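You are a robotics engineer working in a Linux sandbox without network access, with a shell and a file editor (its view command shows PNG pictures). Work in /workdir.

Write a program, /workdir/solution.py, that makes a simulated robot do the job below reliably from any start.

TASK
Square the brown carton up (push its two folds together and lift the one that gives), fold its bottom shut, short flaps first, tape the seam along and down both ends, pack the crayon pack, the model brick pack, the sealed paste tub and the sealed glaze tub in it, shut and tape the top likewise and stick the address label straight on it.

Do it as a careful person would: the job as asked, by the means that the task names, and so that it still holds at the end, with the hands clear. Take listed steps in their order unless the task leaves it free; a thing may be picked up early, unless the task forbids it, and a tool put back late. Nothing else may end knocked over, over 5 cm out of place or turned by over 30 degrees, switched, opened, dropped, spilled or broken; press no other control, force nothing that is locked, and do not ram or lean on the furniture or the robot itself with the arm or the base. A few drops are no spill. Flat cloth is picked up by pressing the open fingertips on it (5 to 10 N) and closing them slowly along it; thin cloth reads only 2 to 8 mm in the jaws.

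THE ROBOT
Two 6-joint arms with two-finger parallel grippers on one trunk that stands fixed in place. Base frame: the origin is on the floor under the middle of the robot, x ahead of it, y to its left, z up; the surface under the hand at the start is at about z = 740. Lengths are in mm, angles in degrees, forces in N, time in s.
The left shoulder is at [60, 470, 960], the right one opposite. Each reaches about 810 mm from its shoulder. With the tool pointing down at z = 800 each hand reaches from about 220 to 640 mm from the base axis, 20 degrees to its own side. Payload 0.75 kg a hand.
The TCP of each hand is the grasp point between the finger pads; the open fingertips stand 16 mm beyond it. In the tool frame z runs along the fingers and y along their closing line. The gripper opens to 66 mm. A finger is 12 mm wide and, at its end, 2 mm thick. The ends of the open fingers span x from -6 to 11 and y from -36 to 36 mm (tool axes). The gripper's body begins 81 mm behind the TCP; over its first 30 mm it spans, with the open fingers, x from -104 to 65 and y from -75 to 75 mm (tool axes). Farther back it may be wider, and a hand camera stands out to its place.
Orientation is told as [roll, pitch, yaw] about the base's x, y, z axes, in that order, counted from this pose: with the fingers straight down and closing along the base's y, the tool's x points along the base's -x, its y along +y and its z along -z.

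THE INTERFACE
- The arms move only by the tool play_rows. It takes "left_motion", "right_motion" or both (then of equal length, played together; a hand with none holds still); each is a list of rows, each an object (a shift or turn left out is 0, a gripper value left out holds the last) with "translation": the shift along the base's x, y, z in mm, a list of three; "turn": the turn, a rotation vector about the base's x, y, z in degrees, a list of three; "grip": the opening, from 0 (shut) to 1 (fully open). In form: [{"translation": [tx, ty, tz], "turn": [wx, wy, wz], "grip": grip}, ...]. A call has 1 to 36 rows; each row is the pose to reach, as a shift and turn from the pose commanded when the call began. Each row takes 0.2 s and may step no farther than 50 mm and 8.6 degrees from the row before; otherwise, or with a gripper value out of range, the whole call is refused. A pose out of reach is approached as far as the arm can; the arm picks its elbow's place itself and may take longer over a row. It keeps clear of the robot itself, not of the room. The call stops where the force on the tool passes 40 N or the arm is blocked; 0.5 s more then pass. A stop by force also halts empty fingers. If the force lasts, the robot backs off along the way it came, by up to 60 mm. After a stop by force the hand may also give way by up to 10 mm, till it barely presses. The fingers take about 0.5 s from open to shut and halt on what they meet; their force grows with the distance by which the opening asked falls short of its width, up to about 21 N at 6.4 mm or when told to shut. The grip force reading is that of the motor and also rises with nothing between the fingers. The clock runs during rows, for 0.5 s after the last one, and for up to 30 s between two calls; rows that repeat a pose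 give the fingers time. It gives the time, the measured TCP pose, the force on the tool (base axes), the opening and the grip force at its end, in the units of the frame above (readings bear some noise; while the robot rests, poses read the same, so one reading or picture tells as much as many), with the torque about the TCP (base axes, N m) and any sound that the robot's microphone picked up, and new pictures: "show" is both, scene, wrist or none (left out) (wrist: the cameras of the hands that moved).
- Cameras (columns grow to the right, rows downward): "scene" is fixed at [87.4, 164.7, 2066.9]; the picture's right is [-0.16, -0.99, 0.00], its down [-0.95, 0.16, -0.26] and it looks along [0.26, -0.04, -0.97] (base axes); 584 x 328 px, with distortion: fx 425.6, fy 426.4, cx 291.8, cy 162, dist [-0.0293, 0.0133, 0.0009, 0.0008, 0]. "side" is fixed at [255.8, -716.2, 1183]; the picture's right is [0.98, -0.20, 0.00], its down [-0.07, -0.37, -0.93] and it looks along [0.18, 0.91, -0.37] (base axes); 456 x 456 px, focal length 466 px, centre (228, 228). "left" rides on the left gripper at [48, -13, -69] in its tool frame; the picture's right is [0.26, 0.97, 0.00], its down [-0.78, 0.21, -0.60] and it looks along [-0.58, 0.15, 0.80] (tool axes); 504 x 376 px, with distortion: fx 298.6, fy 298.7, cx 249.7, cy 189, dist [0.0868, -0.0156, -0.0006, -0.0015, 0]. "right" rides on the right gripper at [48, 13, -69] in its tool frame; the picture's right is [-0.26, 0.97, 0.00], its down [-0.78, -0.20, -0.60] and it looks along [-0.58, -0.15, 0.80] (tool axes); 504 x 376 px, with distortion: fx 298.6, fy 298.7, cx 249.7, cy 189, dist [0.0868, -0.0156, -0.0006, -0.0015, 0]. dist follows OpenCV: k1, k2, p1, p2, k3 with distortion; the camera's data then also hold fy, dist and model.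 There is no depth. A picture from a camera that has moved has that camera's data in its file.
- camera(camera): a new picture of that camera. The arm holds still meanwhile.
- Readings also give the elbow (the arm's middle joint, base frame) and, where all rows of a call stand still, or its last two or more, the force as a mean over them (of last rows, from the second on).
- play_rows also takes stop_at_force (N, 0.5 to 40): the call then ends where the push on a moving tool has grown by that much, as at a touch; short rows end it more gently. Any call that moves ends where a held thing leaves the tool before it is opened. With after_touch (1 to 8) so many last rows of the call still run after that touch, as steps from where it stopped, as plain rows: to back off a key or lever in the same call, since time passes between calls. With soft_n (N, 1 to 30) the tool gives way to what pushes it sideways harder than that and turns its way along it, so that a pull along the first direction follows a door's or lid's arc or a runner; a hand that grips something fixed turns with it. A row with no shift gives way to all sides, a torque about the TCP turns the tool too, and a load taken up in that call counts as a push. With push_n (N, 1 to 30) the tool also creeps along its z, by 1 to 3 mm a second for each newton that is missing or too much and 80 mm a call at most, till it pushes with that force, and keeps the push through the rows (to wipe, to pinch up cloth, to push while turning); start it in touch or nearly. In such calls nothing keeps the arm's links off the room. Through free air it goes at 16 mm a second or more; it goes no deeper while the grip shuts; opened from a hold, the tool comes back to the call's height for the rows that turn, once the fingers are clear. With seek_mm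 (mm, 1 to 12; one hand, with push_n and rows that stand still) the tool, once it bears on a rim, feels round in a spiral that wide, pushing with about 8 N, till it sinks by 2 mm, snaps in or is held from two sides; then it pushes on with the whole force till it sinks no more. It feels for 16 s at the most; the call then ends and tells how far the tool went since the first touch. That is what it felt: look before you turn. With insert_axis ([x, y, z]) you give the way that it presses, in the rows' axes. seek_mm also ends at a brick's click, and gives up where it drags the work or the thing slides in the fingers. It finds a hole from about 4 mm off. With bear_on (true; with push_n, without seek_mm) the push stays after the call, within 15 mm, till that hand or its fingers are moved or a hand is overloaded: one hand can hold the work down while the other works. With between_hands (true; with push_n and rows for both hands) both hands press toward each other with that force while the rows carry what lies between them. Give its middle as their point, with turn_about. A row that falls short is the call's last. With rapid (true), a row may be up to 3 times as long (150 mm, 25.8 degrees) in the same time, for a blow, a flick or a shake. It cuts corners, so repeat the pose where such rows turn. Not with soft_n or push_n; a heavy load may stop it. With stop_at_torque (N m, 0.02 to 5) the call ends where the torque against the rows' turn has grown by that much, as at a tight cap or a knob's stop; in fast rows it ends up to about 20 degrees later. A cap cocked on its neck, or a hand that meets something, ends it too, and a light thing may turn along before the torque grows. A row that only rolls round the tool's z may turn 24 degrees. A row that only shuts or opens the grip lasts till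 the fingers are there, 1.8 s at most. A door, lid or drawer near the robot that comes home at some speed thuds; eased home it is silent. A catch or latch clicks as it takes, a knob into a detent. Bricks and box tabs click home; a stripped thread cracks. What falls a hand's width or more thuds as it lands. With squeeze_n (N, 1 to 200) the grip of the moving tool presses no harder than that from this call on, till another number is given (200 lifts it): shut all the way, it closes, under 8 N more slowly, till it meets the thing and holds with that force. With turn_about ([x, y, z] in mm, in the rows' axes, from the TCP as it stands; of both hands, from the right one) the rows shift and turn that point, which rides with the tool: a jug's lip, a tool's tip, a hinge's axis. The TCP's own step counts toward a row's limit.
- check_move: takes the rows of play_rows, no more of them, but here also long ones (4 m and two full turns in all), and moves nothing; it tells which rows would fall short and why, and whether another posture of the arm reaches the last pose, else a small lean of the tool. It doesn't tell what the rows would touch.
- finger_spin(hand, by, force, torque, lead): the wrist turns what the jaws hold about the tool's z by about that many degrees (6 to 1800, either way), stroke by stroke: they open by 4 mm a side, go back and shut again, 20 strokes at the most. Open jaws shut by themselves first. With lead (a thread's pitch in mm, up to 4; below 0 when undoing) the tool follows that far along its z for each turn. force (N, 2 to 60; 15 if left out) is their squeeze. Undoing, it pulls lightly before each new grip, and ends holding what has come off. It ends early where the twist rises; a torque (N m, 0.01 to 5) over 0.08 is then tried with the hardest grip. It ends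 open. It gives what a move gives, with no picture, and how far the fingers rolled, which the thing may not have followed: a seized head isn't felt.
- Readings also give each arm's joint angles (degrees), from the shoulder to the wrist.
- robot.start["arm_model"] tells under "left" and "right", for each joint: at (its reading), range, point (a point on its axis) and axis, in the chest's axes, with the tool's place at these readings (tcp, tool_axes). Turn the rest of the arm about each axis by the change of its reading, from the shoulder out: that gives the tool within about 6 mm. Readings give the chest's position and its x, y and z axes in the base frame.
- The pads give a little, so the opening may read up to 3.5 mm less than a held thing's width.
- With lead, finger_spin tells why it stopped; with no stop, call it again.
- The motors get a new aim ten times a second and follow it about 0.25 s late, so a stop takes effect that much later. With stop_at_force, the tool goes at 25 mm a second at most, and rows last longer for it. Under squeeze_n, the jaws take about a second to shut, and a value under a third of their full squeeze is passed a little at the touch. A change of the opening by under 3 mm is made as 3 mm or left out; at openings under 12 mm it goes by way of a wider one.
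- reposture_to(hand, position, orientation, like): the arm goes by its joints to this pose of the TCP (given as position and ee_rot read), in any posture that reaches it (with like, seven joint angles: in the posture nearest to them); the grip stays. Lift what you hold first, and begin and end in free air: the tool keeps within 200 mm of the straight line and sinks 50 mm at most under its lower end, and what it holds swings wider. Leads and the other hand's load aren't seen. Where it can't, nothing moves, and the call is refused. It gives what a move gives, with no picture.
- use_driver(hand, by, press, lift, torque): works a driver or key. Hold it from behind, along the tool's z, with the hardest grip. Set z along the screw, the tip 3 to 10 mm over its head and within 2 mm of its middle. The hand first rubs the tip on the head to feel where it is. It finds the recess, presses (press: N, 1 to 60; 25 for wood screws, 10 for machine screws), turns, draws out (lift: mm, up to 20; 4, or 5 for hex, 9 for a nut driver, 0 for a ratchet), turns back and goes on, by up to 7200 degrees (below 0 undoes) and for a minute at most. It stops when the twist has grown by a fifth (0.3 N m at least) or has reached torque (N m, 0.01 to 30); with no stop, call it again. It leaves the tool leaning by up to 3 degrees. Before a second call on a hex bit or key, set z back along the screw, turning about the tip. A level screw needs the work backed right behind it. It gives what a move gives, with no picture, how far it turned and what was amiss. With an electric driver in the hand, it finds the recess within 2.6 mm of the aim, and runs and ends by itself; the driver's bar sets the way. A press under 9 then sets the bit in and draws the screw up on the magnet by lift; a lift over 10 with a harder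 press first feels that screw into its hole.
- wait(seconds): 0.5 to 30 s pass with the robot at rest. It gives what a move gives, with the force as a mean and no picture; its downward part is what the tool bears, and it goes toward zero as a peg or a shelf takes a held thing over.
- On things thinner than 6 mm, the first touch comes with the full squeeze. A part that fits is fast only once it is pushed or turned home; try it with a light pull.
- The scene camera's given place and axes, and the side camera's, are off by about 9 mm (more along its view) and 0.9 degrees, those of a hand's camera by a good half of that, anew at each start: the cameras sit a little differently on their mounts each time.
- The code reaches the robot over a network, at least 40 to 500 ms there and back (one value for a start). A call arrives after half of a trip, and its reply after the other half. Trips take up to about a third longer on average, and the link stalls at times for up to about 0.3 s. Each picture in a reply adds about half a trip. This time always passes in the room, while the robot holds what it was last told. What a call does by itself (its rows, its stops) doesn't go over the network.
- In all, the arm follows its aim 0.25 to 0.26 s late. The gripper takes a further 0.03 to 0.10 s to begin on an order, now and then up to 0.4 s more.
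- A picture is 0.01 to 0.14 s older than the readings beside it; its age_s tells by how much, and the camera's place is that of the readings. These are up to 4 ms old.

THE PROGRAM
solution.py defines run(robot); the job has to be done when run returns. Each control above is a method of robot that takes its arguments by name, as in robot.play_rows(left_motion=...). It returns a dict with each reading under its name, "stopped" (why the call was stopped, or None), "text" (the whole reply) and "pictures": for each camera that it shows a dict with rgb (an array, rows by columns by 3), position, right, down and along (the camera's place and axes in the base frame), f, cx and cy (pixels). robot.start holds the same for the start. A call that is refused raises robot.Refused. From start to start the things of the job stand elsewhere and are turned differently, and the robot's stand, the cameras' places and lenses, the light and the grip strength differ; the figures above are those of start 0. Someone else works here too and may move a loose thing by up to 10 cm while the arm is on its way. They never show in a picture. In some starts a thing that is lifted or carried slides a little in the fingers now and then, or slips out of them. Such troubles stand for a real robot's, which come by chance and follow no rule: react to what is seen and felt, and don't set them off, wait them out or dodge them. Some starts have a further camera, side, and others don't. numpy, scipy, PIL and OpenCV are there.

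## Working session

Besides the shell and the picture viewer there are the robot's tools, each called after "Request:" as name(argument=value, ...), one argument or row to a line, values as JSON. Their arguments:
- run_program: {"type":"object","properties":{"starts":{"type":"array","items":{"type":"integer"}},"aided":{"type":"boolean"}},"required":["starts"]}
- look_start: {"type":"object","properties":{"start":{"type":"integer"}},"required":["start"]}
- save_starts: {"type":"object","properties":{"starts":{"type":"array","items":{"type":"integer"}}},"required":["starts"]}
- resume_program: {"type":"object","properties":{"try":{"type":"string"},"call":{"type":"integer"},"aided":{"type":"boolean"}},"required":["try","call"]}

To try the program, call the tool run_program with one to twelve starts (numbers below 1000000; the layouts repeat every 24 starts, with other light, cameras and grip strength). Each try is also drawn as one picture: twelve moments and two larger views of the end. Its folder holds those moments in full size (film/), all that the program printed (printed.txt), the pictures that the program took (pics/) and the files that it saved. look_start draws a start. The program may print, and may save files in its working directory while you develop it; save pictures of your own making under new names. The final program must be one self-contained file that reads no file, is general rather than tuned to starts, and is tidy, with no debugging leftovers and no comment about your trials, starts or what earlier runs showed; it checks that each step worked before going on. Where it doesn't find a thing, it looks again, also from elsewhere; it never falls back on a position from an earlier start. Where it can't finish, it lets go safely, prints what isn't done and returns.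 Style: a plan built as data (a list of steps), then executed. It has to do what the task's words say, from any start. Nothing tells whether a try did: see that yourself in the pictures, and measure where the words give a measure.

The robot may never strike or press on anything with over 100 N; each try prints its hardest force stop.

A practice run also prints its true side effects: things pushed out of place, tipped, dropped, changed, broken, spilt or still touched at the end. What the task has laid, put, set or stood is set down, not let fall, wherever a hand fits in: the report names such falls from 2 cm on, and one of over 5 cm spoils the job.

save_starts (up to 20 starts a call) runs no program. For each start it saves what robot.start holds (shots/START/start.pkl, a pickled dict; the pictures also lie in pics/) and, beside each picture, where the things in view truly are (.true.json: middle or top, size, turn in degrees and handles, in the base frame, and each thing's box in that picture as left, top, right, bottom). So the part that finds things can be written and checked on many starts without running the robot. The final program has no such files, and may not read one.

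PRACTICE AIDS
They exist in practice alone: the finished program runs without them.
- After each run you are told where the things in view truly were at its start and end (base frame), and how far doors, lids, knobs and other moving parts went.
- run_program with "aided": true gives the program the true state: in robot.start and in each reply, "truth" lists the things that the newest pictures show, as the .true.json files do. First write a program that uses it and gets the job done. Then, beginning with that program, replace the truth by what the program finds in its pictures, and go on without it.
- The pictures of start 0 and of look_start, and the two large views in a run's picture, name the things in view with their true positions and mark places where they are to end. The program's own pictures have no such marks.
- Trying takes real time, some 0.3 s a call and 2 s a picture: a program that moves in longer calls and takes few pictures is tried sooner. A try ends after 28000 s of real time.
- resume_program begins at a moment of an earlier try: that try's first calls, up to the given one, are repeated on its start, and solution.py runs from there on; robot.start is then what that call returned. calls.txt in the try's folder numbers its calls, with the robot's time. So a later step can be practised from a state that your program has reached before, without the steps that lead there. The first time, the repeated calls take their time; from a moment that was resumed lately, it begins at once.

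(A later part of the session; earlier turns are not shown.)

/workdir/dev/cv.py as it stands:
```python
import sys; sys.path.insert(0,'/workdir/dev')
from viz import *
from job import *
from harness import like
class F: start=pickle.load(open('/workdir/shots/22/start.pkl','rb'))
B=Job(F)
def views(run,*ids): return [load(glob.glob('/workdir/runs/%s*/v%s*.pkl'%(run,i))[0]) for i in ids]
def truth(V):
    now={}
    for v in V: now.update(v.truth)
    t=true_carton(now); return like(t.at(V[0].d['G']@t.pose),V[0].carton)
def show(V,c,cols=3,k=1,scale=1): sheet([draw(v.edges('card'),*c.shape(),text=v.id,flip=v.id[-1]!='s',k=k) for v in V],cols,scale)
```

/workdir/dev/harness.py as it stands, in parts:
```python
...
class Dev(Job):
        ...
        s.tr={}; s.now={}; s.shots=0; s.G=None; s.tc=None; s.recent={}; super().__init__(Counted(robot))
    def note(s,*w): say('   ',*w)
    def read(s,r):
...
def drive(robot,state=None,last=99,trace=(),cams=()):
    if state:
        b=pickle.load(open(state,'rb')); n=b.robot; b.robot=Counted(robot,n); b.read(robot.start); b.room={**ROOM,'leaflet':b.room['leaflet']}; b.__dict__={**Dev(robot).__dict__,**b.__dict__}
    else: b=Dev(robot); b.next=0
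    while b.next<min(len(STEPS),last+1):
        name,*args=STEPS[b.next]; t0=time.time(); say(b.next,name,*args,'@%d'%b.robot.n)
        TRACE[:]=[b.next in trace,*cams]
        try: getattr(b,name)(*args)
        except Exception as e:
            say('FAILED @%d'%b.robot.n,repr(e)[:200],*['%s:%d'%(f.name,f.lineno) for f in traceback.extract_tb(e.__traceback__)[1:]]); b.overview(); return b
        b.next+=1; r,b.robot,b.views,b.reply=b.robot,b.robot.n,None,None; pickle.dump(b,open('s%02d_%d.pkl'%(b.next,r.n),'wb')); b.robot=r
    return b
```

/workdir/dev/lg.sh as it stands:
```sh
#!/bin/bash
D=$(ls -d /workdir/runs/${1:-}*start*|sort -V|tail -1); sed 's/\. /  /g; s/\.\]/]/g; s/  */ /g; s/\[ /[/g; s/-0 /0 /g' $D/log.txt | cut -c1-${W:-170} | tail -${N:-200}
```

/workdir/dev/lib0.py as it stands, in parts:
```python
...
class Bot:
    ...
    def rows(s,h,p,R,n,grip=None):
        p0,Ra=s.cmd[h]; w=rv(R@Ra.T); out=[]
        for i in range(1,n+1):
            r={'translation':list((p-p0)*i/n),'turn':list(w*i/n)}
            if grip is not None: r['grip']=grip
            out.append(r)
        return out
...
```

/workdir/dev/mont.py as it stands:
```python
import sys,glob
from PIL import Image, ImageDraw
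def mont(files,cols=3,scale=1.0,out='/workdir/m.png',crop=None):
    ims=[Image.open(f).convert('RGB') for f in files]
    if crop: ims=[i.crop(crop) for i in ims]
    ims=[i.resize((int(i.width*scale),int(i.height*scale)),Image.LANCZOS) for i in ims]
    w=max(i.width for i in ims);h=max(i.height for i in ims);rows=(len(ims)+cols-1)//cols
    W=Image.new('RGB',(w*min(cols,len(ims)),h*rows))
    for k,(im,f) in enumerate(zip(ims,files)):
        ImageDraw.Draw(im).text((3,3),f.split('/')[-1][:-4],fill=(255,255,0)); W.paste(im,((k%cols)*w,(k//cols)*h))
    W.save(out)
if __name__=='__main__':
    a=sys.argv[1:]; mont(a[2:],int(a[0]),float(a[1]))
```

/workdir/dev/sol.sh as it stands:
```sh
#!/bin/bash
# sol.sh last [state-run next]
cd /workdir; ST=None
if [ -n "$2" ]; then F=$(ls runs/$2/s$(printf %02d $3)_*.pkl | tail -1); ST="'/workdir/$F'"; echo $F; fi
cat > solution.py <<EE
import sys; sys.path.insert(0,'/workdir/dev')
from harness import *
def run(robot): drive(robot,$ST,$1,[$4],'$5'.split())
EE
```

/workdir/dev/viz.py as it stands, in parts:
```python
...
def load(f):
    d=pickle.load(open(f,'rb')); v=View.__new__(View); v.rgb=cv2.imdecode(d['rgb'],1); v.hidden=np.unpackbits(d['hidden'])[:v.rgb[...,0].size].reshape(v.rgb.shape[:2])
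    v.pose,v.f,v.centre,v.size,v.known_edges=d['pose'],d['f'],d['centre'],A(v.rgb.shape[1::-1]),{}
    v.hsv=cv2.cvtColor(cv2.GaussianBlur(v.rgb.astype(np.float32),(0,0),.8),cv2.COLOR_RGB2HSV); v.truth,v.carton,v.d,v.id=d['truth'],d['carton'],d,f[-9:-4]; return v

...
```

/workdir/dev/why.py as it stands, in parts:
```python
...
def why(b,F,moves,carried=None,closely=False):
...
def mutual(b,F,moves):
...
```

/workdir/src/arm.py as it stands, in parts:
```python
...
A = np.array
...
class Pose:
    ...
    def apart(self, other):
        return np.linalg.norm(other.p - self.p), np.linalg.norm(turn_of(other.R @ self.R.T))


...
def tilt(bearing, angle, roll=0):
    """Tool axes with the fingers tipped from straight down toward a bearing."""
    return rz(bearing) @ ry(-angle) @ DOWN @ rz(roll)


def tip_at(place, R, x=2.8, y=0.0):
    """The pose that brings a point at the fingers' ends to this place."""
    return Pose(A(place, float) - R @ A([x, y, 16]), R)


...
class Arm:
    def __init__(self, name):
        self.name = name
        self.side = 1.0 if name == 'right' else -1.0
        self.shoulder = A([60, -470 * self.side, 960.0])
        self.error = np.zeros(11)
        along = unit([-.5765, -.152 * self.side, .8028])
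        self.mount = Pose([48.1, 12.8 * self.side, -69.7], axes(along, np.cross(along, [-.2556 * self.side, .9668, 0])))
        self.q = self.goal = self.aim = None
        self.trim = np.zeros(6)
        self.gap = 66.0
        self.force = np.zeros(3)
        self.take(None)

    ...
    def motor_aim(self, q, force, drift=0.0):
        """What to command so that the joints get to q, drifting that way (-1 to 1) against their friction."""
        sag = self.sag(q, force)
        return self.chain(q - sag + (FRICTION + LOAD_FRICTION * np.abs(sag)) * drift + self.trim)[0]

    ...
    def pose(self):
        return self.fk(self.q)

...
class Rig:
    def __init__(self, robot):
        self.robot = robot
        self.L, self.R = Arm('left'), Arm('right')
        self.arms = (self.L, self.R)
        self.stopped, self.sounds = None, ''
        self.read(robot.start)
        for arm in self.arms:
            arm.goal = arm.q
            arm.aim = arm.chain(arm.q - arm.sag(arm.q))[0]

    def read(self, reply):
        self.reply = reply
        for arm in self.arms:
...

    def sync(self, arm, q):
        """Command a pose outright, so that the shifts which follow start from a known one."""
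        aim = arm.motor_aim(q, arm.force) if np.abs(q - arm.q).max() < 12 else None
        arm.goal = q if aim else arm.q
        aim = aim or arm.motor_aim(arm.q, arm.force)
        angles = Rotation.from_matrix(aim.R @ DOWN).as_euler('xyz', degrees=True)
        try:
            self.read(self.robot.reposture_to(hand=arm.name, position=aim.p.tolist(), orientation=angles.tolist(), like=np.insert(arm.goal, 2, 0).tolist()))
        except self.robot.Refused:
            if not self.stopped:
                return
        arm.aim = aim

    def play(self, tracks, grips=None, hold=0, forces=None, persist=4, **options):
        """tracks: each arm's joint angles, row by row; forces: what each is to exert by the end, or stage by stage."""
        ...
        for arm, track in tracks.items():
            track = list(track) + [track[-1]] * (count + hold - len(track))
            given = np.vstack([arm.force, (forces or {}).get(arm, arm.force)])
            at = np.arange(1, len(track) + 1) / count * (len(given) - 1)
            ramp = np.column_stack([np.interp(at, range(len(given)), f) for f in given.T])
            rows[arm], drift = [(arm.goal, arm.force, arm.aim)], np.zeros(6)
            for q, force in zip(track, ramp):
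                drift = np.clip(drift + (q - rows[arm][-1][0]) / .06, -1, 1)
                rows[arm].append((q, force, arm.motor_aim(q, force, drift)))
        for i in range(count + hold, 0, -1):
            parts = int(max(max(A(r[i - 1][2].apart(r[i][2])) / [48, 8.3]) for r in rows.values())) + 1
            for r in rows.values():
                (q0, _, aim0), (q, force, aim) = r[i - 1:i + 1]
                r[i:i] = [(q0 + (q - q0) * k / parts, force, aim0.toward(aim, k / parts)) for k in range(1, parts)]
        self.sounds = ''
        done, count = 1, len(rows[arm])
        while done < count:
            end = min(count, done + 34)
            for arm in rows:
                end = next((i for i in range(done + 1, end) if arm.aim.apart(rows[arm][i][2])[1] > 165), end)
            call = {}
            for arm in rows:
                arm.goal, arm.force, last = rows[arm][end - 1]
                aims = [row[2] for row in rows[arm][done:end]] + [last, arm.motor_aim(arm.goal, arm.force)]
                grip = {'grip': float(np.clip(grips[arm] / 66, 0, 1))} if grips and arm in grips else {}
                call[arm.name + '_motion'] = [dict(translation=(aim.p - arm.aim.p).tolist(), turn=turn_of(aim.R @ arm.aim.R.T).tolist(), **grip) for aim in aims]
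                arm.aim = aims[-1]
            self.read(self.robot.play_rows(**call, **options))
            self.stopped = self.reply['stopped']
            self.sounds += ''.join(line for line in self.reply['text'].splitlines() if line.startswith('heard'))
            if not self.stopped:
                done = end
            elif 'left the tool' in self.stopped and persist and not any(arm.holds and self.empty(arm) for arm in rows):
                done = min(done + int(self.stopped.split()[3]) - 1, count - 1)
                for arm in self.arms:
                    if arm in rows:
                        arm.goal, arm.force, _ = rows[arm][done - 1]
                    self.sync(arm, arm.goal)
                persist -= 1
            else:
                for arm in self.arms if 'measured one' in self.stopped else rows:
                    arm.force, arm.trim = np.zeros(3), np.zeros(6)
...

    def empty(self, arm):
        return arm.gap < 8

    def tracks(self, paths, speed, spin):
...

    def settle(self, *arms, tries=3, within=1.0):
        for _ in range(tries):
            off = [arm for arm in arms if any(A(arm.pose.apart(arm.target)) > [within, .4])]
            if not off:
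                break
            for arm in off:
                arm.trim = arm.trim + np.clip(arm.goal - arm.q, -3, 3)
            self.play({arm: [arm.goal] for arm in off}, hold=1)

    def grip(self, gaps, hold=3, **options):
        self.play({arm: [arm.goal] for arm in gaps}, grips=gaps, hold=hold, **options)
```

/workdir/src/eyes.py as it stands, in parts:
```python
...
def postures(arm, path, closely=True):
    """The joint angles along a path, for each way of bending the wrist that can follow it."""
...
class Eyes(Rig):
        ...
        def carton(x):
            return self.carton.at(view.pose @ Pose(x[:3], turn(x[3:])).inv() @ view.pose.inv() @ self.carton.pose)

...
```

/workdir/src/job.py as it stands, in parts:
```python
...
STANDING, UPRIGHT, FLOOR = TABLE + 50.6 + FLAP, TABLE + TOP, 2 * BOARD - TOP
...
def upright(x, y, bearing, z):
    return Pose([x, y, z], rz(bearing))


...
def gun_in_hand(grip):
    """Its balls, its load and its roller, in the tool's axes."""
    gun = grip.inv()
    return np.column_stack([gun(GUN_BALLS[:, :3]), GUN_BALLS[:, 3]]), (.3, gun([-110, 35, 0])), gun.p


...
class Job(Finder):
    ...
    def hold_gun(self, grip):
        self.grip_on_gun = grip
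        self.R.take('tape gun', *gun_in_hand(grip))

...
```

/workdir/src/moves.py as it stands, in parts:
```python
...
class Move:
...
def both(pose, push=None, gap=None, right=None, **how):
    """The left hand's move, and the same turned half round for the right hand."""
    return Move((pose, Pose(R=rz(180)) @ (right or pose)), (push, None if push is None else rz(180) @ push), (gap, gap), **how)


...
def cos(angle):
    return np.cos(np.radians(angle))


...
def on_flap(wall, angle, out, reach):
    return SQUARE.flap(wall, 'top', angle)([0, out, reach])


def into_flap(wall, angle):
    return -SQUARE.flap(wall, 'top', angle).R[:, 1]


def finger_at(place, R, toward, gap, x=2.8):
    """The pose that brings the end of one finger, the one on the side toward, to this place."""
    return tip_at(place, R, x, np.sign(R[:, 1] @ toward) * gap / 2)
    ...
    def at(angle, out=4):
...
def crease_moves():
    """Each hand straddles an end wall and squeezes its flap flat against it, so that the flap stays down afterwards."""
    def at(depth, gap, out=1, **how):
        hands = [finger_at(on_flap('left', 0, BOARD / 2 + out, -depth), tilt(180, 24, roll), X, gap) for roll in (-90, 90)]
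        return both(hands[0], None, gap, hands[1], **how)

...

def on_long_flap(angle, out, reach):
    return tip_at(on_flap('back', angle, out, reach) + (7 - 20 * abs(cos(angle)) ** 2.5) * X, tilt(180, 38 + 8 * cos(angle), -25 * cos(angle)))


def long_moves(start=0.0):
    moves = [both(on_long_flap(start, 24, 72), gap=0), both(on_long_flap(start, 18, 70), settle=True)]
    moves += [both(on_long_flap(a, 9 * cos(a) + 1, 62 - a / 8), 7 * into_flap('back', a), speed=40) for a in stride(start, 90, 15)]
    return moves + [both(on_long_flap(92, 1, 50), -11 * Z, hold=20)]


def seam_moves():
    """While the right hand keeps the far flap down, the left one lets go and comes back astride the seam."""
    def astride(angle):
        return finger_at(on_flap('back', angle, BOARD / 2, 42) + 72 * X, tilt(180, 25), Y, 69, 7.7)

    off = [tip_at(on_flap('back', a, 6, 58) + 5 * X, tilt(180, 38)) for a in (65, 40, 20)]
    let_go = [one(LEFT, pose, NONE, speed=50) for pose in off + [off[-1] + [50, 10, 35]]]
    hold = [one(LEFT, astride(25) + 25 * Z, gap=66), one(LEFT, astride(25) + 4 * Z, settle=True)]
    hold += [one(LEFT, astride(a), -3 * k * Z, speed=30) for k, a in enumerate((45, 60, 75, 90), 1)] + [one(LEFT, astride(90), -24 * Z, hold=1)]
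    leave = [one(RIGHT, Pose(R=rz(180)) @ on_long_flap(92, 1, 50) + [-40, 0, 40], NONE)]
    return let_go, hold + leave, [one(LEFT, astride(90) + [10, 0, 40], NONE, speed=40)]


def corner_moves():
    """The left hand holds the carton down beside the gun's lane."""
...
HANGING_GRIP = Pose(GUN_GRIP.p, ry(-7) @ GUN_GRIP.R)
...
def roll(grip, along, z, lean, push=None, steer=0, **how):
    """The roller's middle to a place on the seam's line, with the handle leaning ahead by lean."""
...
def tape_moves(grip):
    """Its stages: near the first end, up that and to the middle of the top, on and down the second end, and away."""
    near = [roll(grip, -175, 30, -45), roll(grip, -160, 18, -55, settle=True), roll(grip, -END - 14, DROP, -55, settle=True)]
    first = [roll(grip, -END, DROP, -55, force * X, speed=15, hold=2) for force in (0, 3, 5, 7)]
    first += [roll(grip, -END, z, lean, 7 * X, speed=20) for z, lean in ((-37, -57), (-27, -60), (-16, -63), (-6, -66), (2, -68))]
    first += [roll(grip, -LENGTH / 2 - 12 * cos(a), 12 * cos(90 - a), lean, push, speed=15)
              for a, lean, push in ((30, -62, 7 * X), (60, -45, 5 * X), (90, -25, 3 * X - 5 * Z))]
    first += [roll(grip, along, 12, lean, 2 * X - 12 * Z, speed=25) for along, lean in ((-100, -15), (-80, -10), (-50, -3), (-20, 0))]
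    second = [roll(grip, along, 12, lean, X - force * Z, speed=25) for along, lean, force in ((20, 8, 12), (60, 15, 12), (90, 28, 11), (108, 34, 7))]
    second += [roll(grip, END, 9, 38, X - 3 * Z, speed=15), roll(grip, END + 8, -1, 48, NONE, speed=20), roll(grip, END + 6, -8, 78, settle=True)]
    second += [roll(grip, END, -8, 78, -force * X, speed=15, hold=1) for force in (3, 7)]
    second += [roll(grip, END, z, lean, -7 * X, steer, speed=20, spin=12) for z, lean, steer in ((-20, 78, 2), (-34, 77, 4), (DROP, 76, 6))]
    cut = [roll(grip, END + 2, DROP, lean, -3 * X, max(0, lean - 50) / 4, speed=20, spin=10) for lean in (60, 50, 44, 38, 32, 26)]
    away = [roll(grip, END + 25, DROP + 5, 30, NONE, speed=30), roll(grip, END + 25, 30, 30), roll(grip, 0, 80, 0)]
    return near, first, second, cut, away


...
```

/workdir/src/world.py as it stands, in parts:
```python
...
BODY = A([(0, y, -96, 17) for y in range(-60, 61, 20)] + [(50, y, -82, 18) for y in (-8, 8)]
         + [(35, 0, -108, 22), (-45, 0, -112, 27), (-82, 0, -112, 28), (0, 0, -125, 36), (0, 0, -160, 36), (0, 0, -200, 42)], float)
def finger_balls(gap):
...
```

```bash
cd /workdir; dev/lg.sh
```

```text
16 pack crayon pack @622
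 find crayon pack 628 [317 281 758] err [-1 -0.6 0 0.2]
 packing 8.19 [0 0 0] [29.8 0 26 ] [55 5 -45.7] 180.0
 confirm crayon pack 634 [318 281 758] err [0.4 -0.2 0 1.1]
 carton 0660l [356 -3 792] 95 open 88 [1 2 -64 -68] share 0.70/753 err [-1 -0.4 0 -0.1 0 0 ] 0 [1 1 -64 -67]
17 pack model brick pack @664
 find model brick pack 670 [405 190 765] err [-1.3 0.1 0 -0.1]
 packing 6.46 [0 -24 0] [0.1 0 36.6] [-25 -31 -45.7] -90.0
 confirm model brick pack 676 [404 191 765] err [-1.8 1.5 0 1.3]
 carton 0698l [356 -3 792] 95 open 88 [1 2 -64 -68] share 0.68/727 err [-0.7 -0.3 0 0 0 0 ] 0 [1 1 -64 -67]
18 pack paste tub @702
 find paste tub 708 [407 300 768] err [-1 0.1 0 0.1]
 packing 11.7 [0 -9 0] [1.8 0 42.4] [-25 41 -45.7] 105.0
 confirm paste tub 714 [406 299 768] err [-1.6 -0.3 0 0.1]
 carton 0739l [356 -3 792] 95 open 88 [1 2 -64 -68] share 0.66/706 err [-0.8 -0.4 0 0 0 0 ] 0 [1 1 -64 -67]
19 pack glaze tub @743
 find glaze tub 749 [314 173 767] err [-1.4 -0.1 0 0.1]
 packing 10.3 [0 -24 0] [0.1 0 41.6] [32 -47 -45.7] -60.0
 confirm glaze tub 754 [314 173 767] err [-1.8 -0.2 0 0 ]
 carton 0777l [357 -3 792] 95 open 88 [1 2 -64 -68] share 0.64/687 err [-0.8 0 0 0 0 0 ] 0 [1 1 -64 -67]
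20 check_packing @781
 carton 0784l [357 -3 792] 95 open 88 [1 2 -64 -68] share 0.64/690 err [-0.9 -0.2 0 0 0 0 ] 0 [1 1 -64 -67]
21 stand_long_flaps @791
 carton 0817l [372 1 792] 89 open 88 [1 2 -1 -4] share 0.69/612 err [-0.3 -0.7 0.2 0 0 0 ] 0 [1 1 -1 -3]
22 bring_to_work @822
 carton 0842l [415 -124 792] 115 open 88 [1 2 -1 -4] share 0.61/492 err [-0.1 0.3 0.2 -0.4 0.1 -0.1] 0 [1 1 -1 -4]
23 stand_long_flaps @847
24 fold_short_flaps @847
 carton 0871l [414 -124 792] 114 open 88 [59 62 -2 -4] share 0.70/610 err [-0.4 -0.1 0.3 -0.2 0 0 ] 0 [58 61 -2 -4]
 STOP 886 stopped in row 3 (right hand): the held thing left the tool; the commanded pose is now the measured one
 STOP 891 stopped in row 3 (left hand): the held thing left the tool; the commanded pose is now the measured one
 STOP 895 stopped in row 3 (right hand): the held thing left the tool; the commanded pose is now the measured one
 carton 0905l [417 -127 792] 113 open 88 [84 94 -2 -4] share 0.73/619 err [-0.8 0.1 0 -0.1 0 0 ] 0 [83 94 -2 -4]
 STOP 925 stopped in row 3 (right hand): the held thing left the tool; the commanded pose is now the measured one
 STOP 929 stopped in row 2 (right hand): the held thing left the tool; the commanded pose is now the measured one
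 carton 0939l [419 -130 792] 113 open 88 [87 94 -2 -4] share 0.70/607 err [-0.9 0.1 0.1 -0.1 0 0 ] 0 [86 94 -2 -4]
25 fold_long_flaps @944
 carton 0969l [425 -129 792] 109 open 89 [87 94 40 90] share 0.63/313 err [-1 0.2 0 -0.1 0 0 ] 0 [90 94 40 90]
 carton 0983r [426 -130 792] 109 open 88 [90 90 92 88] share 0.67/324 err [-0.2 -0.7 -0.2 0 0 0 ] 0 [90 94 90 90]
26 fetch_gun @984
 find tape gun 990 [563 -457 769] err [1.2 2.7 0 0.6]
 confirm tape gun 996 [562 -458 769] err [0.8 1.8 0 0.5]
27 tape @1003
 camera [0.7 1.9 0.1] [-0.1 -0.2 -0.1]
 grip 1008 pitch 7.9 [2.3 -1.9 -3.2] share 0.66/54 err [-2.1 2.4 -1.1] [-4 2.7 -1.9]
 camera [0.7 1.9 0.1] [-0.1 -0.2 -0.1]
 grip 1013 pitch 7.9 [2.7 -2.5 -3.1] share 0.59/52 err [-2.1 2.5 -1.7] [-3.1 3.2 -2.2]
 1020 heard: rip
 1024 heard: rip
 1026 heard: rip
 1028 heard: rip
 1031 heard: rip
 1032 heard: rip, rip
 1033 heard: rip
 1045 heard: rip, rip
 1046 heard: rip
 1047 heard: rip, rip
 1048 heard: rip
 1049 heard: rip
 STOP 1055 stopped in row 3 (right hand): the force on the tool passed its limit at 40 N (the readings are from after the stop); the commanded pose is now the me
FAILED @1057 Stopped('stopped in row 3 (right hand): the force on the tool passed its limit at 40 N (the readings are from after the stop); the commanded pose is now the 
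```

```bash
cd /workdir; python3 - <<'E'
import sys; sys.path.insert(0,'/workdir/dev')
from cv import *
from harness import *
b=pickle.load(open(glob.glob('runs/083*/s27*')[0],'rb'))
for P in (b.carton.pose,upright(412,-127,114.5,UPRIGHT),upright(405,-135,113,UPRIGHT)):
  st=tape_moves(HANGING_GRIP); path=[P@m.poses[1] for m in sum(st,[])]
  t=max(postures(b.R,path,False),key=lambda t:min(map(room,t))); n=len(st[0])+len(st[1])
  print(t[n:n+13,2].round(), min(map(room,t)).round())
v=views('083','1058')[0]; print(b.R.ik(v.d['R'][0],t[n+7]).round(), (b.carton.pose.inv()@v.d['R'][0]@v.d['grip'].inv()).p-TOP*Z)
E
tail -16 runs/083_start22/calls.txt | tr '\n' ';'; python3 dev/mont.py 2 1 runs/083_start22/film/11*.png runs/083_start22/film/10*.png
```

```text
[121. 111.  98.  90.  83.  74.  52.  55.  55.  54.  54.  53.  66.] 6.0
[124. 116. 104.  97.  91.  83.  65.  67.  67.  66.  66.  66.  76.] 12.0
[126. 117. 105.  98.  91.  83.  65.  67.  67.  67.  66.  66.  76.] 12.0
[  80.   61.   62.   70.  -60. -125.] [131.1   6.3 -25.1]
1043 1903.1 s play_rows;1044 1904.5 s play_rows;1045 1908.3 s play_rows;1046 1911.9 s play_rows;1047 1916.0 s play_rows;1048 1918.6 s play_rows;1049 1921.8 s play_rows;1050 1925.2 s play_rows;1051 1928.0 s play_rows;1052 1929.5 s play_rows;1053 1930.8 s play_rows;1054 1932.2 s play_rows;1055 1933.3 s play_rows;1056 1934.2 s reposture_to;1057 1935.0 s reposture_to;1058 1935.0 s camera;
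```

```bash
cd /workdir; python3 - <<'E'
p='src/moves.py'; s=open(p).read()
a=s.index("    def at(depth, gap, out=1, **how):"); b=s.index("def on_long_flap")
s=s[:a]+'''    def at(depth, gap, **how):
        hands = [finger_at(on_flap('left', 0, BOARD / 2, -depth), tilt(180, 24, roll), X, 16) for roll in (-90, 90)]
        return both(hands[0], None, gap, hands[1], **how)

    squeeze = [at(37, gap, hold=2) for gap in (46, 34, 24)] + [at(37, 16, hold=18), at(37, 60, hold=3)]
    return [at(-70, 60), at(-35, 60, settle=True), at(37, 60, speed=30)] + squeeze + [at(-80, 60)]


'''+s[b:]
open(p,'w').write(s)
p='src/arm.py'; s=open(p).read()
s=s.replace("""            elif 'left the tool' in self.stopped and persist and not any(arm.holds and self.empty(arm) for arm in rows):
""","""            elif persist and self.false_alarm(rows):
""")
s=s.replace("""    def empty(self, arm):
        return arm.gap < 8
""",'''    def false_alarm(self, arms):
        """A flap that slides along the fingers counts as a thing lost, and a stretched arm's friction reads as a great force."""
        if 'left the tool' in self.stopped:
            return not any(arm.holds and arm.gap < 1 for arm in arms)
        return 'force on the tool' in self.stopped and any(arm.name in self.stopped and arm.q[2] < 85 for arm in arms)
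''')
open(p,'w').write(s)
E
dev/sol.sh 99 083_start22 24 24,25
```

```text
runs/083_start22/s24_847.pkl
```

Request:
resume_program(
  try="083_start22",
  call=847,
  aided=true,
)

```text
start 22: the program ran to its end; ended at 1931 s after 235 calls; force stops 4, the hardest at 40 N; side effects: tape gun is still touched; picture: runs/084_start22/film.png
truly, at the start (base frame, mm): crayon pack middle [305.0, 290.0, 758.0], turned -90.0 degrees; brown carton inside top [350.0, -10.0, 818.0], turned -90.0 degrees; model brick pack middle [395.0, 200.0, 765.0], turned -90.0 degrees; sealed paste tub middle [395.0, 310.0, 768.0], turned -90.0 degrees; sealed glaze tub middle [305.0, 182.0, 767.0], turned -90.0 degrees; address label middle [529.0, 245.0, 815.0], turned -90.0 degrees; label feeder middle [555.0, 245.0, 777.0], turned -90.0 degrees; brown carton left bottom flap middle [310.0, 25.0, 748.0], turned to 0.0 degrees (shut 90.0, open 0.0); brown carton front bottom flap middle [306.0, -10.0, 742.0], turned to 0.0 degrees (shut 90.0, open 0.0); brown carton left wall middle [395.0, 25.0, 748.0], turned to 2.0 degrees (shut 90.0, open 0.0); order parts board middle [350.0, 250.0, 744.0], turned -90.0 degrees; brown carton back wall middle [395.0, -160.0, 751.0], turned to 178.0 degrees (shut 90.0, open 0.0); brown carton back bottom flap middle [306.0, -160.0, 751.0], turned to 0.0 degrees (shut 90.0, open 0.0); brown carton left top flap middle [480.0, 25.0, 748.0], turned to 0.0 degrees (shut 90.0, open 0.0); brown carton front top flap middle [484.0, -10.0, 742.0], turned to 0.0 degrees (shut 90.0, open 0.0); brown carton right bottom flap middle [310.0, -195.0, 744.0], turned to -0.0 degrees (shut 90.0, open 0.0)
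truly, at the end (base frame, mm): brown carton middle [512.0, -137.0, 792.0], turned -63.0 degrees; brown carton inside top [444.0, -172.0, 748.0], turned -63.0 degrees; model brick pack middle [482.0, -178.0, 763.0], turned 28.0 degrees; address label middle [529.0, 245.0, 815.0], turned -90.0 degrees; red tape gun middle [531.0, -374.0, 953.0], turned -50.0 degrees; brown carton right top flap middle [478.0, -240.0, 839.0], turned to 89.8 degrees (shut 90.0, open 0.0); brown carton right wall middle [496.0, -273.0, 792.0], turned to 88.4 degrees (shut 90.0, open 0.0); brown carton back top flap middle [411.0, -194.0, 843.0], turned to 90.1 degrees (shut 90.0, open 0.0); brown carton front top flap middle [478.0, -154.0, 843.0], turned to 90.1 degrees (shut 90.0, open 0.0); brown carton back wall middle [377.0, -211.0, 792.0], turned to 91.6 degrees (shut 90.0, open 0.0); brown carton back bottom flap middle [411.0, -194.0, 742.0], turned to 90.0 degrees (shut 90.0, open 0.0); brown carton left top flap middle [411.0, -108.0, 838.0], turned to 91.5 degrees (shut 90.0, open 0.0); brown carton left wall middle [393.0, -75.0, 792.0], turned to 88.4 degrees (shut 90.0, open 0.0); folded t-shirt middle [420.0, -663.0, 771.0], turned -89.0 degrees; folded t-shirt middle [429.0, -658.0, 750.0], turned -91.0 degrees; order parts board middle [350.0, 250.0, 744.0], turned -90.0 degrees
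truly, parts that move: brown carton left bottom flap turns from 90 (shut) to 0 (open) degrees: 0 at the start, 0 to 89.8 on the way, 89.7 at the end; brown carton front bottom flap turns from 90 (shut) to 0 (open) degrees: 0 at the start, 0 to 90 on the way, 89.9 at the end; brown carton left wall turns from 90 (shut) to 0 (open) degrees: 2 at the start, 2 to 88.4 on the way, 88.4 at the end; brown carton back wall turns from 90 (shut) to 0 (open) degrees: 178 at the start, 91.6 to 178 on the way, 91.6 at the end; brown carton back bottom flap turns from 90 (shut) to 0 (open) degrees: 0 at the start, 0 to 90.1 on the way, 90 at the end; brown carton left top flap turns from 90 (shut) to 0 (open) degrees: 0 at the start, 0 to 154.1 on the way, 91.5 at the end; brown carton front top flap turns from 90 (shut) to 0 (open) degrees: 0 at the start, -74.1 to 90.4 on the way, 90.1 at the end; brown carton right bottom flap turns from 90 (shut) to 0 (open) degrees: -0 at the start, -0 to 90.8 on the way, 89.7 at the end
```

```bash
cd /workdir; dev/lg.sh
```

```text
24 fold_short_flaps @847
 858 l[126 0 107][0 0 -1] g60 r[-126 0 107][-1 0 0] g60 c [3 1 0] [0 0 -0] 88 [1 1 -6 -4]
 860 l[92 0 103][0 1 -1] g60 r[-92 0 103][3 1 0] g60 c [2 -1 0] [0 0 -1] 88 [27 25 -6 -4]
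 862 l[75 0 94][0 0 -2] g60 r[-75 0 94][4 1 -1] g60 c [2 -1 0] [0 0 -1] 88 [44 43 -6 -4]
 864 l[62 0 80][0 0 -2] g60 r[-62 0 80][2 1 -1] g60 c [2 -1 0] [0 0 -1] 88 [60 59 -6 -4]
 866 l[54 0 63][1 0 -0] g60 r[-54 0 63][2 2 0] g60 c [2 -1 0] [0 0 -1] 88 [76 75 -6 -4]
 868 l[60 0 45][-1 0 1] g60 r[-60 0 45][8 2 -1] g60 c [2 -1 0] [0 0 -1] 88 [94 96 -6 -4]
 870 l[63 0 28][-1 0 0] g60 r[-63 0 28][-3 0 -1] g60 c [2 -1 -0] [0 0 -1] 88 [113 120 -6 -4]
 872 l[57 0 71][0 -1 1] g60 r[-57 0 71][-1 1 -1] g60 c [2 -1 0] [0 0 -1] 88 [66 67 -6 -4]
 874 l[75 0 95][-1 1 2] g60 r[-75 0 95][-1 0 -0] g60 c [2 -1 0] [0 0 -1] 88 [59 62 -6 -4]
 876 l[79 0 123][-2 1 1] g60 r[-79 0 123][-1 0 -0] g60 c [2 -1 0] [0 0 -1] 88 [59 62 -6 -4]
 carton 0881l [414 -122 792] 114 open 89 [59 63 -6 -4] share 0.72/615 err [-0.6 0.1 0.2 -0.3 0 -0.1] 0 [59 62 -6 -4]
 897 l[106 0 85][0 0 1] g60 r[-106 0 85][0 0 -1] g60 c [0 -1 0] [0 0 -0] 88 [59 62 -6 -4]
 899 l[106 0 13][-4 -1 6] g60 r[-106 0 13][3 1 5] g60 c [0 -1 0] [0 0 -0] 88 [112 115 -6 -4]
 901 l[106 0 13][-4 -1 6] g47 r[-106 0 13][7 1 5] g47 c [1 -1 0] [0 0 -0] 88 [118 121 -6 -4]
 903 l[106 0 13][-4 0 6] g34 r[-106 0 13][10 1 5] g34 c [1 0 0] [0 0 -0] 88 [126 127 -6 -4]
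 STOP 904 stopped in row 2 (right hand): the held thing left the tool; the commanded pose is now the measured one
 908 l[106 0 13][-2 -1 5] g25 r[-106 0 13][6 1 4] g24 c [1 0 0] [0 0 -0] 88 [138 141 -6 -4]
 STOP 909 stopped in row 3 (right hand): the held thing left the tool; the commanded pose is now the measured one
 913 l[106 0 13][-1 -2 4] g17 r[-106 0 13][0 1 4] g17 c [-1 -1 0] [0 0 -1] 88 [154 153 -6 -4]
 915 l[106 0 13][-2 -2 4] g60 r[-106 0 13][0 1 4] g60 c [-1 -1 0] [0 0 -1] 88 [116 118 -6 -4]
 917 l[106 0 130][1 -1 -1] g60 r[-106 0 130][1 1 1] g60 c [-1 -1 0] [0 0 -1] 88 [92 88 -6 -4]
 carton 0921l [415 -123 792] 113 open 88 [92 89 -7 -4] share 0.71/608 err [-0.4 0.2 0.1 -0.4 0 0 ] 0 [92 88 -6 -4]
25 fold_long_flaps @926
 939 l[-12 105 117][0 -2 -1] g0 r[12 -105 117][0 0 -3] g0 c [0 0 0] [0 0 -0] 88 [92 88 -6 -4]
 941 l[-13 81 113][2 -30 -3] g0 r[13 -81 113][6 5 7] g0 c [0 -1 0] [0 0 -0] 88 [92 88 26 6]
 943 l[-10 66 110][3 -25 -1] g0 r[10 -66 110][9 7 5] g0 c [0 -1 0] [0 0 -0] 88 [92 88 33 20]
 945 l[-6 52 103][4 -20 -2] g0 r[6 -52 103][8 7 1] g0 c [0 -1 0] [0 0 -0] 88 [92 88 44 34]
 947 l[0 40 93][2 -13 2] g0 r[0 -40 93][7 5 2] g0 c [0 -1 0] [0 0 -0] 88 [92 88 51 47]
 949 l[4 31 81][2 -9 2] g0 r[-4 -31 81][5 3 3] g0 c [0 -1 0] [0 0 -0] 88 [92 89 63 60]
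 951 l[6 26 66][1 -8 5] g0 r[-6 -26 66][-2 0 4] g0 c [0 -1 0] [0 0 -0] 88 [92 89 74 74]
 953 l[7 26 52][2 -15 5] g0 r[-7 -26 52][-11 -2 4] g0 c [0 -4 0] [0 0 -2] 88 [92 90 88 89]
 955 l[7 27 50][4 -18 5] g0 r[-7 -27 50][-13 -2 4] g0 c [-1 -5 0] [0 0 -2] 88 [92 91 90 90]
 957 l[5 27 81][0 -1 7] g0 c [-1 -5 0] [0 0 -2] 88 [92 91 56 90]
 959 l[5 44 99][1 -3 2] g0 c [-1 -5 0] [0 0 -2] 88 [92 91 43 90]
 961 l[5 62 107][-1 -2 4] g0 c [-1 -5 0] [0 0 -2] 88 [92 91 43 90]
 963 l[55 72 142][-1 -1 3] g0 c [0 -5 0] [0 0 -2] 88 [92 91 43 90]
 carton 0967l [418 -121 792] 111 open 88 [92 89 43 90] share 0.68/319 err [-1 0.3 0.1 -0.2 0 -0.1] 0 [92 91 43 90]
 975 l[68 26 95][-1 0 2] g66 c [-1 -1 0] [0 0 -0] 88 [92 91 43 90]
 977 l[68 14 84][0 4 -5] g66 c [-1 -1 0] [0 0 -0] 88 [92 91 46 90]
 979 l[68 7 75][0 7 -4] g66 c [-1 -1 0] [0 0 -0] 88 [92 91 60 90]
 981 l[68 2 65][1 6 -7] g66 c [0 -1 0] [0 0 -0] 88 [92 91 80 90]
 983 l[68 0 54][0 7 -1] g66 c [0 -1 0] [0 0 -0] 88 [92 91 89 90]
 985 l[68 0 54][0 7 -1] g66 c [0 -1 0] [0 0 -0] 88 [92 91 90 90]
 987 r[-47 -27 90][3 2 6] g0 c [-1 -1 0] [0 0 -0] 88 [92 91 90 90]
 carton 0991r [419 -122 792] 111 open 88 [90 90 92 88] share 0.66/309 err [-0.3 -0.7 -0.2 0 0 0 ] 0 [92 91 90 90]
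26 fetch_gun @992
 find tape gun 998 [562 -457 769] err [1 2.6 0 0.7]
 confirm tape gun 1003 [562 -458 769] err [0.8 1.5 0 0.4]
27 tape @1007
 camera [0.6 1.6 -0.3] [-0.1 -0.2 0 ]
 grip 1012 pitch 2.2 [-1 -1.4 -3.5] share 0.61/49 err [-0.4 3.3 -1.3] [-1.3 3.1 -2.7]
 camera [0.5 1.5 -0.6] [-0.1 -0.3 0 ]
 grip 1017 pitch 2.0 [-0.3 -2.2 -3.2] share 0.63/56 err [-1.6 2.3 -1.9] [-3.5 2.5 -2.6]
 1024 heard: rip
 1028 heard: rip
 1030 heard: rip
 1032 heard: rip
 1035 heard: rip
 1046 heard: snap
 STOP 1056 stopped in row 3 (right hand): the force on the tool passed its limit at 40 N (the readings are from after the stop); the commanded pose is now the me
 STOP 1058 stopped (right hand): the force on the tool passed its limit at 40 N (the readings are from after the stop); the commanded pose is now the measured on
 STOP 1064 stopped in row 6 (right hand): the force on the tool passed its limit at 40 N (the readings are from after the stop); the commanded pose is now the me
 STOP 1066 stopped (right hand): the force on the tool passed its limit at 40 N (the readings are from after the stop); the commanded pose is now the measured on
28 put_gun_back @1078
FAILED @1081 Unreachable('right [13 6 128 -126 2 -5]') put_gun_back:311 move:302 tracks:297
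```

```bash
cd /workdir; python3 dev/mont.py 3 .75 runs/084_start22/film/0[6-9]*.png runs/084_start22/film/1*.png; sed -n '/^1018 /,/^1080 /p' runs/084_start22/calls.txt | sed 's/ s play_rows//; s/ s reposture_to/R/' | tr '\n' ';'
```

```text
1018 1787.0;1019 1788.4;1020 1789.8;1021 1791.2;1022 1793.6;1023 1795.2;1024 1796.8;1025 1798.4;1026 1799.8;1027 1801.0;1028 1802.2;1029 1803.4;1030 1804.7;1031 1807.2;1032 1812.5;1033 1818.3;1034 1821.1;1035 1823.7;1036 1826.9;1037 1829.5;1038 1831.7;1039 1834.0;1040 1837.6;1041 1840.6;1042 1841.5R;1043 1843.8;1044 1845.5;1045 1846.8;1046 1850.7;1047 1854.3;1048 1858.3;1049 1860.9;1050 1864.1;1051 1867.5;1052 1870.3;1053 1871.8;1054 1873.2;1055 1874.6;1056 1875.7;1057 1876.5R;1058 1877.8R;1059 1879.0;1060 1880.4;1061 1882.2;1062 1883.9;1063 1885.5;1064 1887.1;1065 1888.0R;1066 1889.2R;1067 1892.0;1068 1894.8;1069 1896.8;1070 1898.8;1071 1900.8;1072 1902.8;1073 1905.0;1074 1908.0;1075 1913.9;1076 1914.8R;1077 1917.2;1078 1922.6;1079 1928.1;1080 1929.9;
```

View /workdir/m.png

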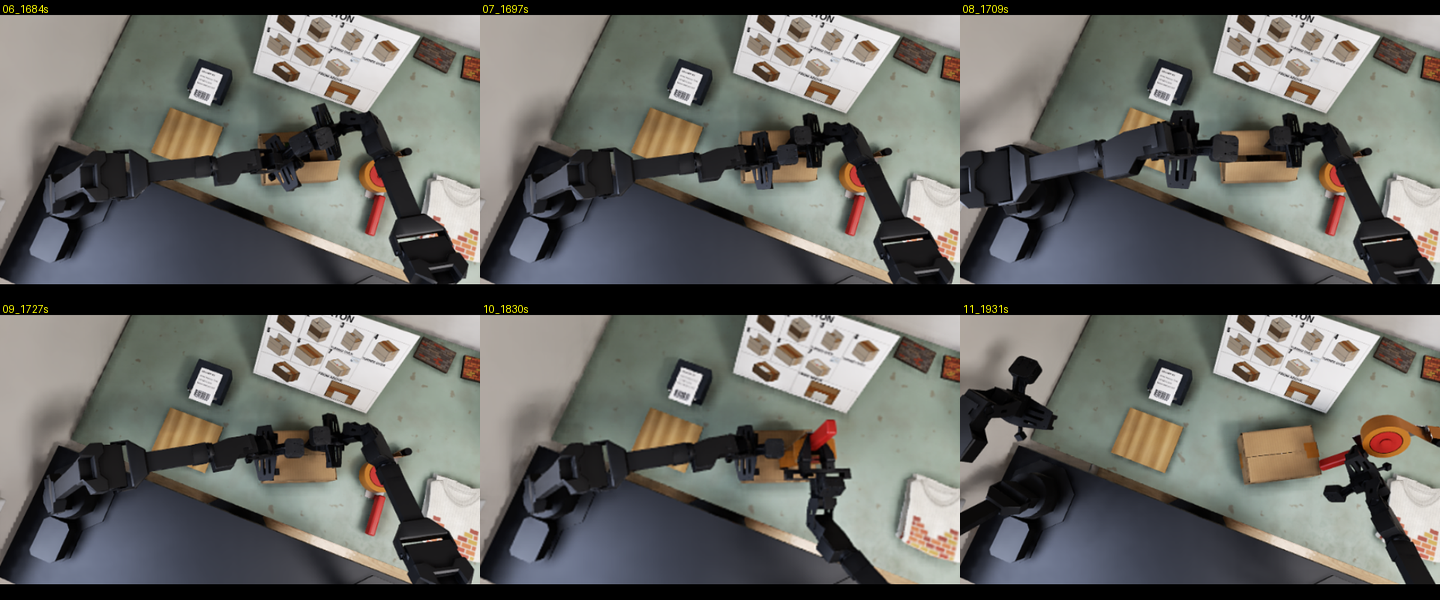

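```bash
cd /workdir; python3 - <<'E'
p='src/arm.py'; s=open(p).read()
a=s.index("    def settle("); b=s.index("    def grip(self")
s=s[:a]+'''    def settle(self, *arms, tries=2, within=1.0):
        """Backs each joint off a little and comes up again from the same side, aiming off by what it missed."""
        for _ in range(tries):
            off = [arm for arm in arms if any(A(arm.pose.apart(arm.target)) > [within, .5])]
            if not off:
                break
            for arm in off:
                arm.trim = np.clip(arm.trim + arm.goal - arm.q, -2, 2)
            self.play({arm: [arm.goal - .2 * np.where(arm.drift < 0, -1, 1)] * 2 + [arm.goal] for arm in off}, hold=1)

'''+s[b:]
s=s.replace("""                rows[arm].append((q, force, arm.motor_aim(q, force, drift)))
""","""                rows[arm].append((q, force, arm.motor_aim(q, force, drift)))
            arm.drift = np.where(drift == 0, arm.drift, drift)
""")
s=s.replace("        self.trim = np.zeros(6)\n        self.gap","        self.trim, self.drift = np.zeros(6), np.zeros(6)\n        self.gap")
s=s.replace("""                for arm in self.arms:
                    if arm in rows:
                        arm.goal, arm.force, _ = rows[arm][done - 1]
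                    self.sync(arm, arm.goal)
                persist -= 1
""","""                for arm in rows:
                    arm.goal, arm.force, _ = rows[arm][done - 1]
                self.resume()
                persist -= 1
""")
s=s.replace("""    def false_alarm(""",'''    def resume(self):
        """A stop drops both arms' commands; this takes them up again, the one that presses less first and without its force."""
        for _ in range(3):
            for arm in sorted(self.arms, key=lambda arm: -arm.force[2]):
                self.sync(arm, arm.goal, arm.force * (arm.force[2] < -5))
            if not self.reply['stopped']:
                break

    def false_alarm(''')
s=s.replace("""    def sync(self, arm, q):
""","""    def sync(self, arm, q, force=None):
""").replace("""        aim = arm.motor_aim(q, arm.force) if np.abs""","""        force = arm.force if force is None else force
        aim = arm.motor_aim(q, force) if np.abs""").replace("aim = aim or arm.motor_aim(arm.q, arm.force)","aim = aim or arm.motor_aim(arm.q, force)")
open(p,'w').write(s)
E
cat > tmp/a4.py <<'E'
import sys; sys.path.insert(0,'/workdir/dev')
from why import *
import moves
b=job(22); F=upright(412,-127,114.5,UPRIGHT)
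def t(o,k):
    moves.on_long_flap=lambda angle,out,reach: tip_at(on_flap('back', angle, out, reach) + (o - (o+13) * abs(cos(angle)) ** k) * X, tilt(180, 38 + 8 * cos(angle), -25 * cos(angle)))
    M=moves.long_moves(-6); print(o,k); mutual(b,F,M+sum(moves.seam_moves(),[])); why(b,F,M)
t(7,2.5); t(22,2); t(30,1.5)
print(len(BODY),len(finger_balls(0)))
E
python3 tmp/a4.py
```

```text
7 2.5
98(11,11) 86(11,11) 44(11,11) 25(11,11) 14(11,11) 8(11,11) 5(11,11) 3(11,11) 8(11,11) 11(11,11) 16(11,11) 38(11,11) 50(6,11) 92(40,11) 50(11,11) 38(11,11) 26(11,11) 20(11,11) 15(11,11) 13(11,11) 13(11,11) 57(11,11) 61(11,11)
   right room [147.  18.  37. 128.  43.  50.] at 0 J3 45.0 0 J5 65.0 jump 12.0 clear 133.0 table 9 of 10
   left room [106.  20.  48. 169.  91. 144.] at 9 J3 56.0 0 J5 31.0 jump 6.0 clear 64.0 trunk 0 of 10
22 2
98(11,11) 86(11,11) 44(11,11) 27(11,11) 20(11,11) 21(11,11) 24(11,11) 27(11,11) 29(11,11) 31(11,11) 24(11,11) 44(11,11) 62(11,11) 103(40,11) 59(11,11) 49(11,11) 38(11,11) 33(11,11) 29(11,11) 27(11,11) 27(11,11) 71(11,11) 75(11,11)
   right room [148.  18.  37. 128.  43.  50.] at 0 J3 45.0 0 J5 66.0 jump 12.0 clear 133.0 table 9 of 10
   left room [106.  23.  49. 169.  94. 144.] at 9 J3 57.0 0 J5 29.0 jump 7.0 clear 64.0 trunk 0 of 10
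30 1.5
98(11,11) 86(11,11) 44(11,11) 26(11,11) 19(11,11) 21(11,11) 28(11,11) 36(11,11) 43(11,11) 43(11,11) 29(11,11) 49(11,11) 66(11,11) 109(40,11) 64(11,11) 55(11,11) 45(11,11) 40(11,11) 36(11,11) 34(11,11) 34(11,11) 78(11,11) 83(11,11)
   right room [148.  18.  37. 128.  43.  50.] at 0 J3 45.0 0 J5 66.0 jump 12.0 clear 133.0 table 9 of 10
   left room [106.  24.  49. 168.  94. 144.] at 2 J3 57.0 0 J5 29.0 jump 7.0 clear 64.0 trunk 0 of 10
15 36
```

```bash
cd /workdir; python3 - <<'E'
p='src/moves.py'; s=open(p).read()
s=s.replace("(7 - 20 * abs(cos(angle)) ** 2.5) * X","(28 - 41 * cos(angle) ** 2) * X")
s=s.replace("62 - a / 8), 7 * into_flap('back', a), speed=40)","62 - a / 8), (7 - 2.5 * cos(a)) * into_flap('back', a), speed=40)")
s=s.replace("tip_at(on_flap('back', a, 6, 58) + 5 * X, tilt(180, 38))","tip_at(on_flap('back', a, 6, 58) + 28 * X, tilt(180, 38))")
s=s.replace("""(90, -25, 3 * X - 5 * Z))]
    first += [roll(grip, along, 12, lean, 2 * X - 12 * Z, speed=25) for along, lean in ((-100, -15), (-80, -10), (-50, -3), (-20, 0))]
    second = [roll(grip, along, 12, lean, X - force * Z, speed=25) for along, lean, force in ((20, 8, 12), (60, 15, 12), (90, 28, 11), (108, 34, 7))]
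""","""(90, -25, 3 * X - 6 * Z))]
    top = [roll(grip, along, 12, lean, X - force * Z, speed=25) for along, lean, force in
           ((-108, -5, 12), (-100, 5, 18), (-60, 8, 20), (-20, 8, 20), (20, 10, 20), (60, 12, 20), (92, 16, 18), (108, 30, 10))]
    first, second = first + top[:4], top[4:]
""")
open(p,'w').write(s)
p='dev/harness.py'; s=open(p).read()
s=s.replace("    def note(s,*w)","""    def play(s,tracks,*a,**k):
        g={m:m.goal for m in tracks}; super().play(tracks,*a,**k)
        with open('track.txt','a') as f:
            for m in tracks: print(s.robot.n,int(m.side),int(bool(m.holds)),*np.r_[m.goal,m.q-m.goal,m.drift,m.trim,m.sag(m.goal,m.force),m.goal-g[m],m.force].round(3),file=f)
    def note(s,*w)""")
s=s.replace("b.__dict__={**Dev(robot).__dict__,**b.__dict__}","d=Dev(robot); b.__dict__={**d.__dict__,**b.__dict__}; [setattr(a,'__dict__',{**e.__dict__,**a.__dict__}) for a,e in zip(b.arms,d.arms)]")
open(p,'w').write(s)
E
cat > tmp/a4.py <<'E'
import sys; sys.path.insert(0,'/workdir/dev')
from why import *
b=job(22); F=upright(412,-127,114.5,UPRIGHT)
near,first,second,cut,away=tape_moves(HANGING_GRIP); why(b,F,near+first+second+cut+away,gun_in_hand(HANGING_GRIP)[0])
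b.hold_gun(HANGING_GRIP); h,l=corner_moves(); sm=seam_moves()
mutual(b,F,sm[1][-2:-1]+near+first+sm[2]+h+second+cut)
E
python3 tmp/a4.py; dev/sol.sh 99 084_start22 25 27
```

```text
   right room [ 91.  11.  42. 101.  26.  45.] at 30 J3 65.0 25 J5 42.0 jump 51.0 clear 8.0 table 2 of 40
210(11,52) 210(11,52) 204(11,52) 196(16,51) 182(16,51) 182(16,51) 182(16,51) 182(16,51) 180(16,51) 178(16,51) 177(16,51) 176(16,51) 176(16,51) 174(16,51) 170(16,51) 158(11,57) 121(11,46) 85(11,46) 40(11,42) 9(11,42) 6(11,36) 126(16,57) 66(16,51) 66(16,51) 66(16,51) 34(15,51) 20(19,51) 27(31,54) 31(39,54) 30(0,57) 29(0,63) 29(0,58) 27(0,58) 27(0,58) 25(0,58) 23(0,59) 18(0,59) 21(0,59) 28(0,63) 26(0,63) 25(0,62) 26(0,62) 28(0,62)
runs/084_start22/s25_926.pkl
```

```bash
cd /workdir; python3 - <<'E'
p='src/moves.py'; s=open(p).read()
s=s.replace("""((-108, -5, 12), (-100, 5, 18), (-60, 8, 20), (-20, 8, 20), (20, 10, 20), (60, 12, 20), (92, 16, 18), (108, 30, 10))]
    first, second = first + top[:4], top[4:]""","""((-108, -5, 12), (-98, 1, 17), (-70, 1, 18), (-30, 8, 20), (20, 10, 20), (60, 12, 20), (92, 16, 18), (108, 30, 10))]
    first, second = first + top[:3], top[3:]""")
open(p,'w').write(s)
E
python3 tmp/a4.py
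```

```text
   right room [ 91.  11.  42. 101.  26.  45.] at 30 J3 65.0 25 J5 42.0 jump 51.0 clear 8.0 table 2 of 40
210(11,52) 210(11,52) 204(11,52) 196(16,51) 182(16,51) 182(16,51) 182(16,51) 182(16,51) 180(16,51) 178(16,51) 177(16,51) 176(16,51) 176(16,51) 174(16,51) 170(16,51) 158(11,57) 121(11,46) 94(11,46) 69(11,46) 74(11,46) 173(16,57) 112(16,51) 112(16,51) 112(16,51) 75(16,51) 34(15,51) 20(19,51) 27(31,54) 31(39,54) 30(0,57) 29(0,63) 29(0,58) 27(0,58) 27(0,58) 25(0,58) 23(0,59) 18(0,59) 21(0,59) 28(0,63) 26(0,63) 25(0,62) 26(0,62) 28(0,62)
```

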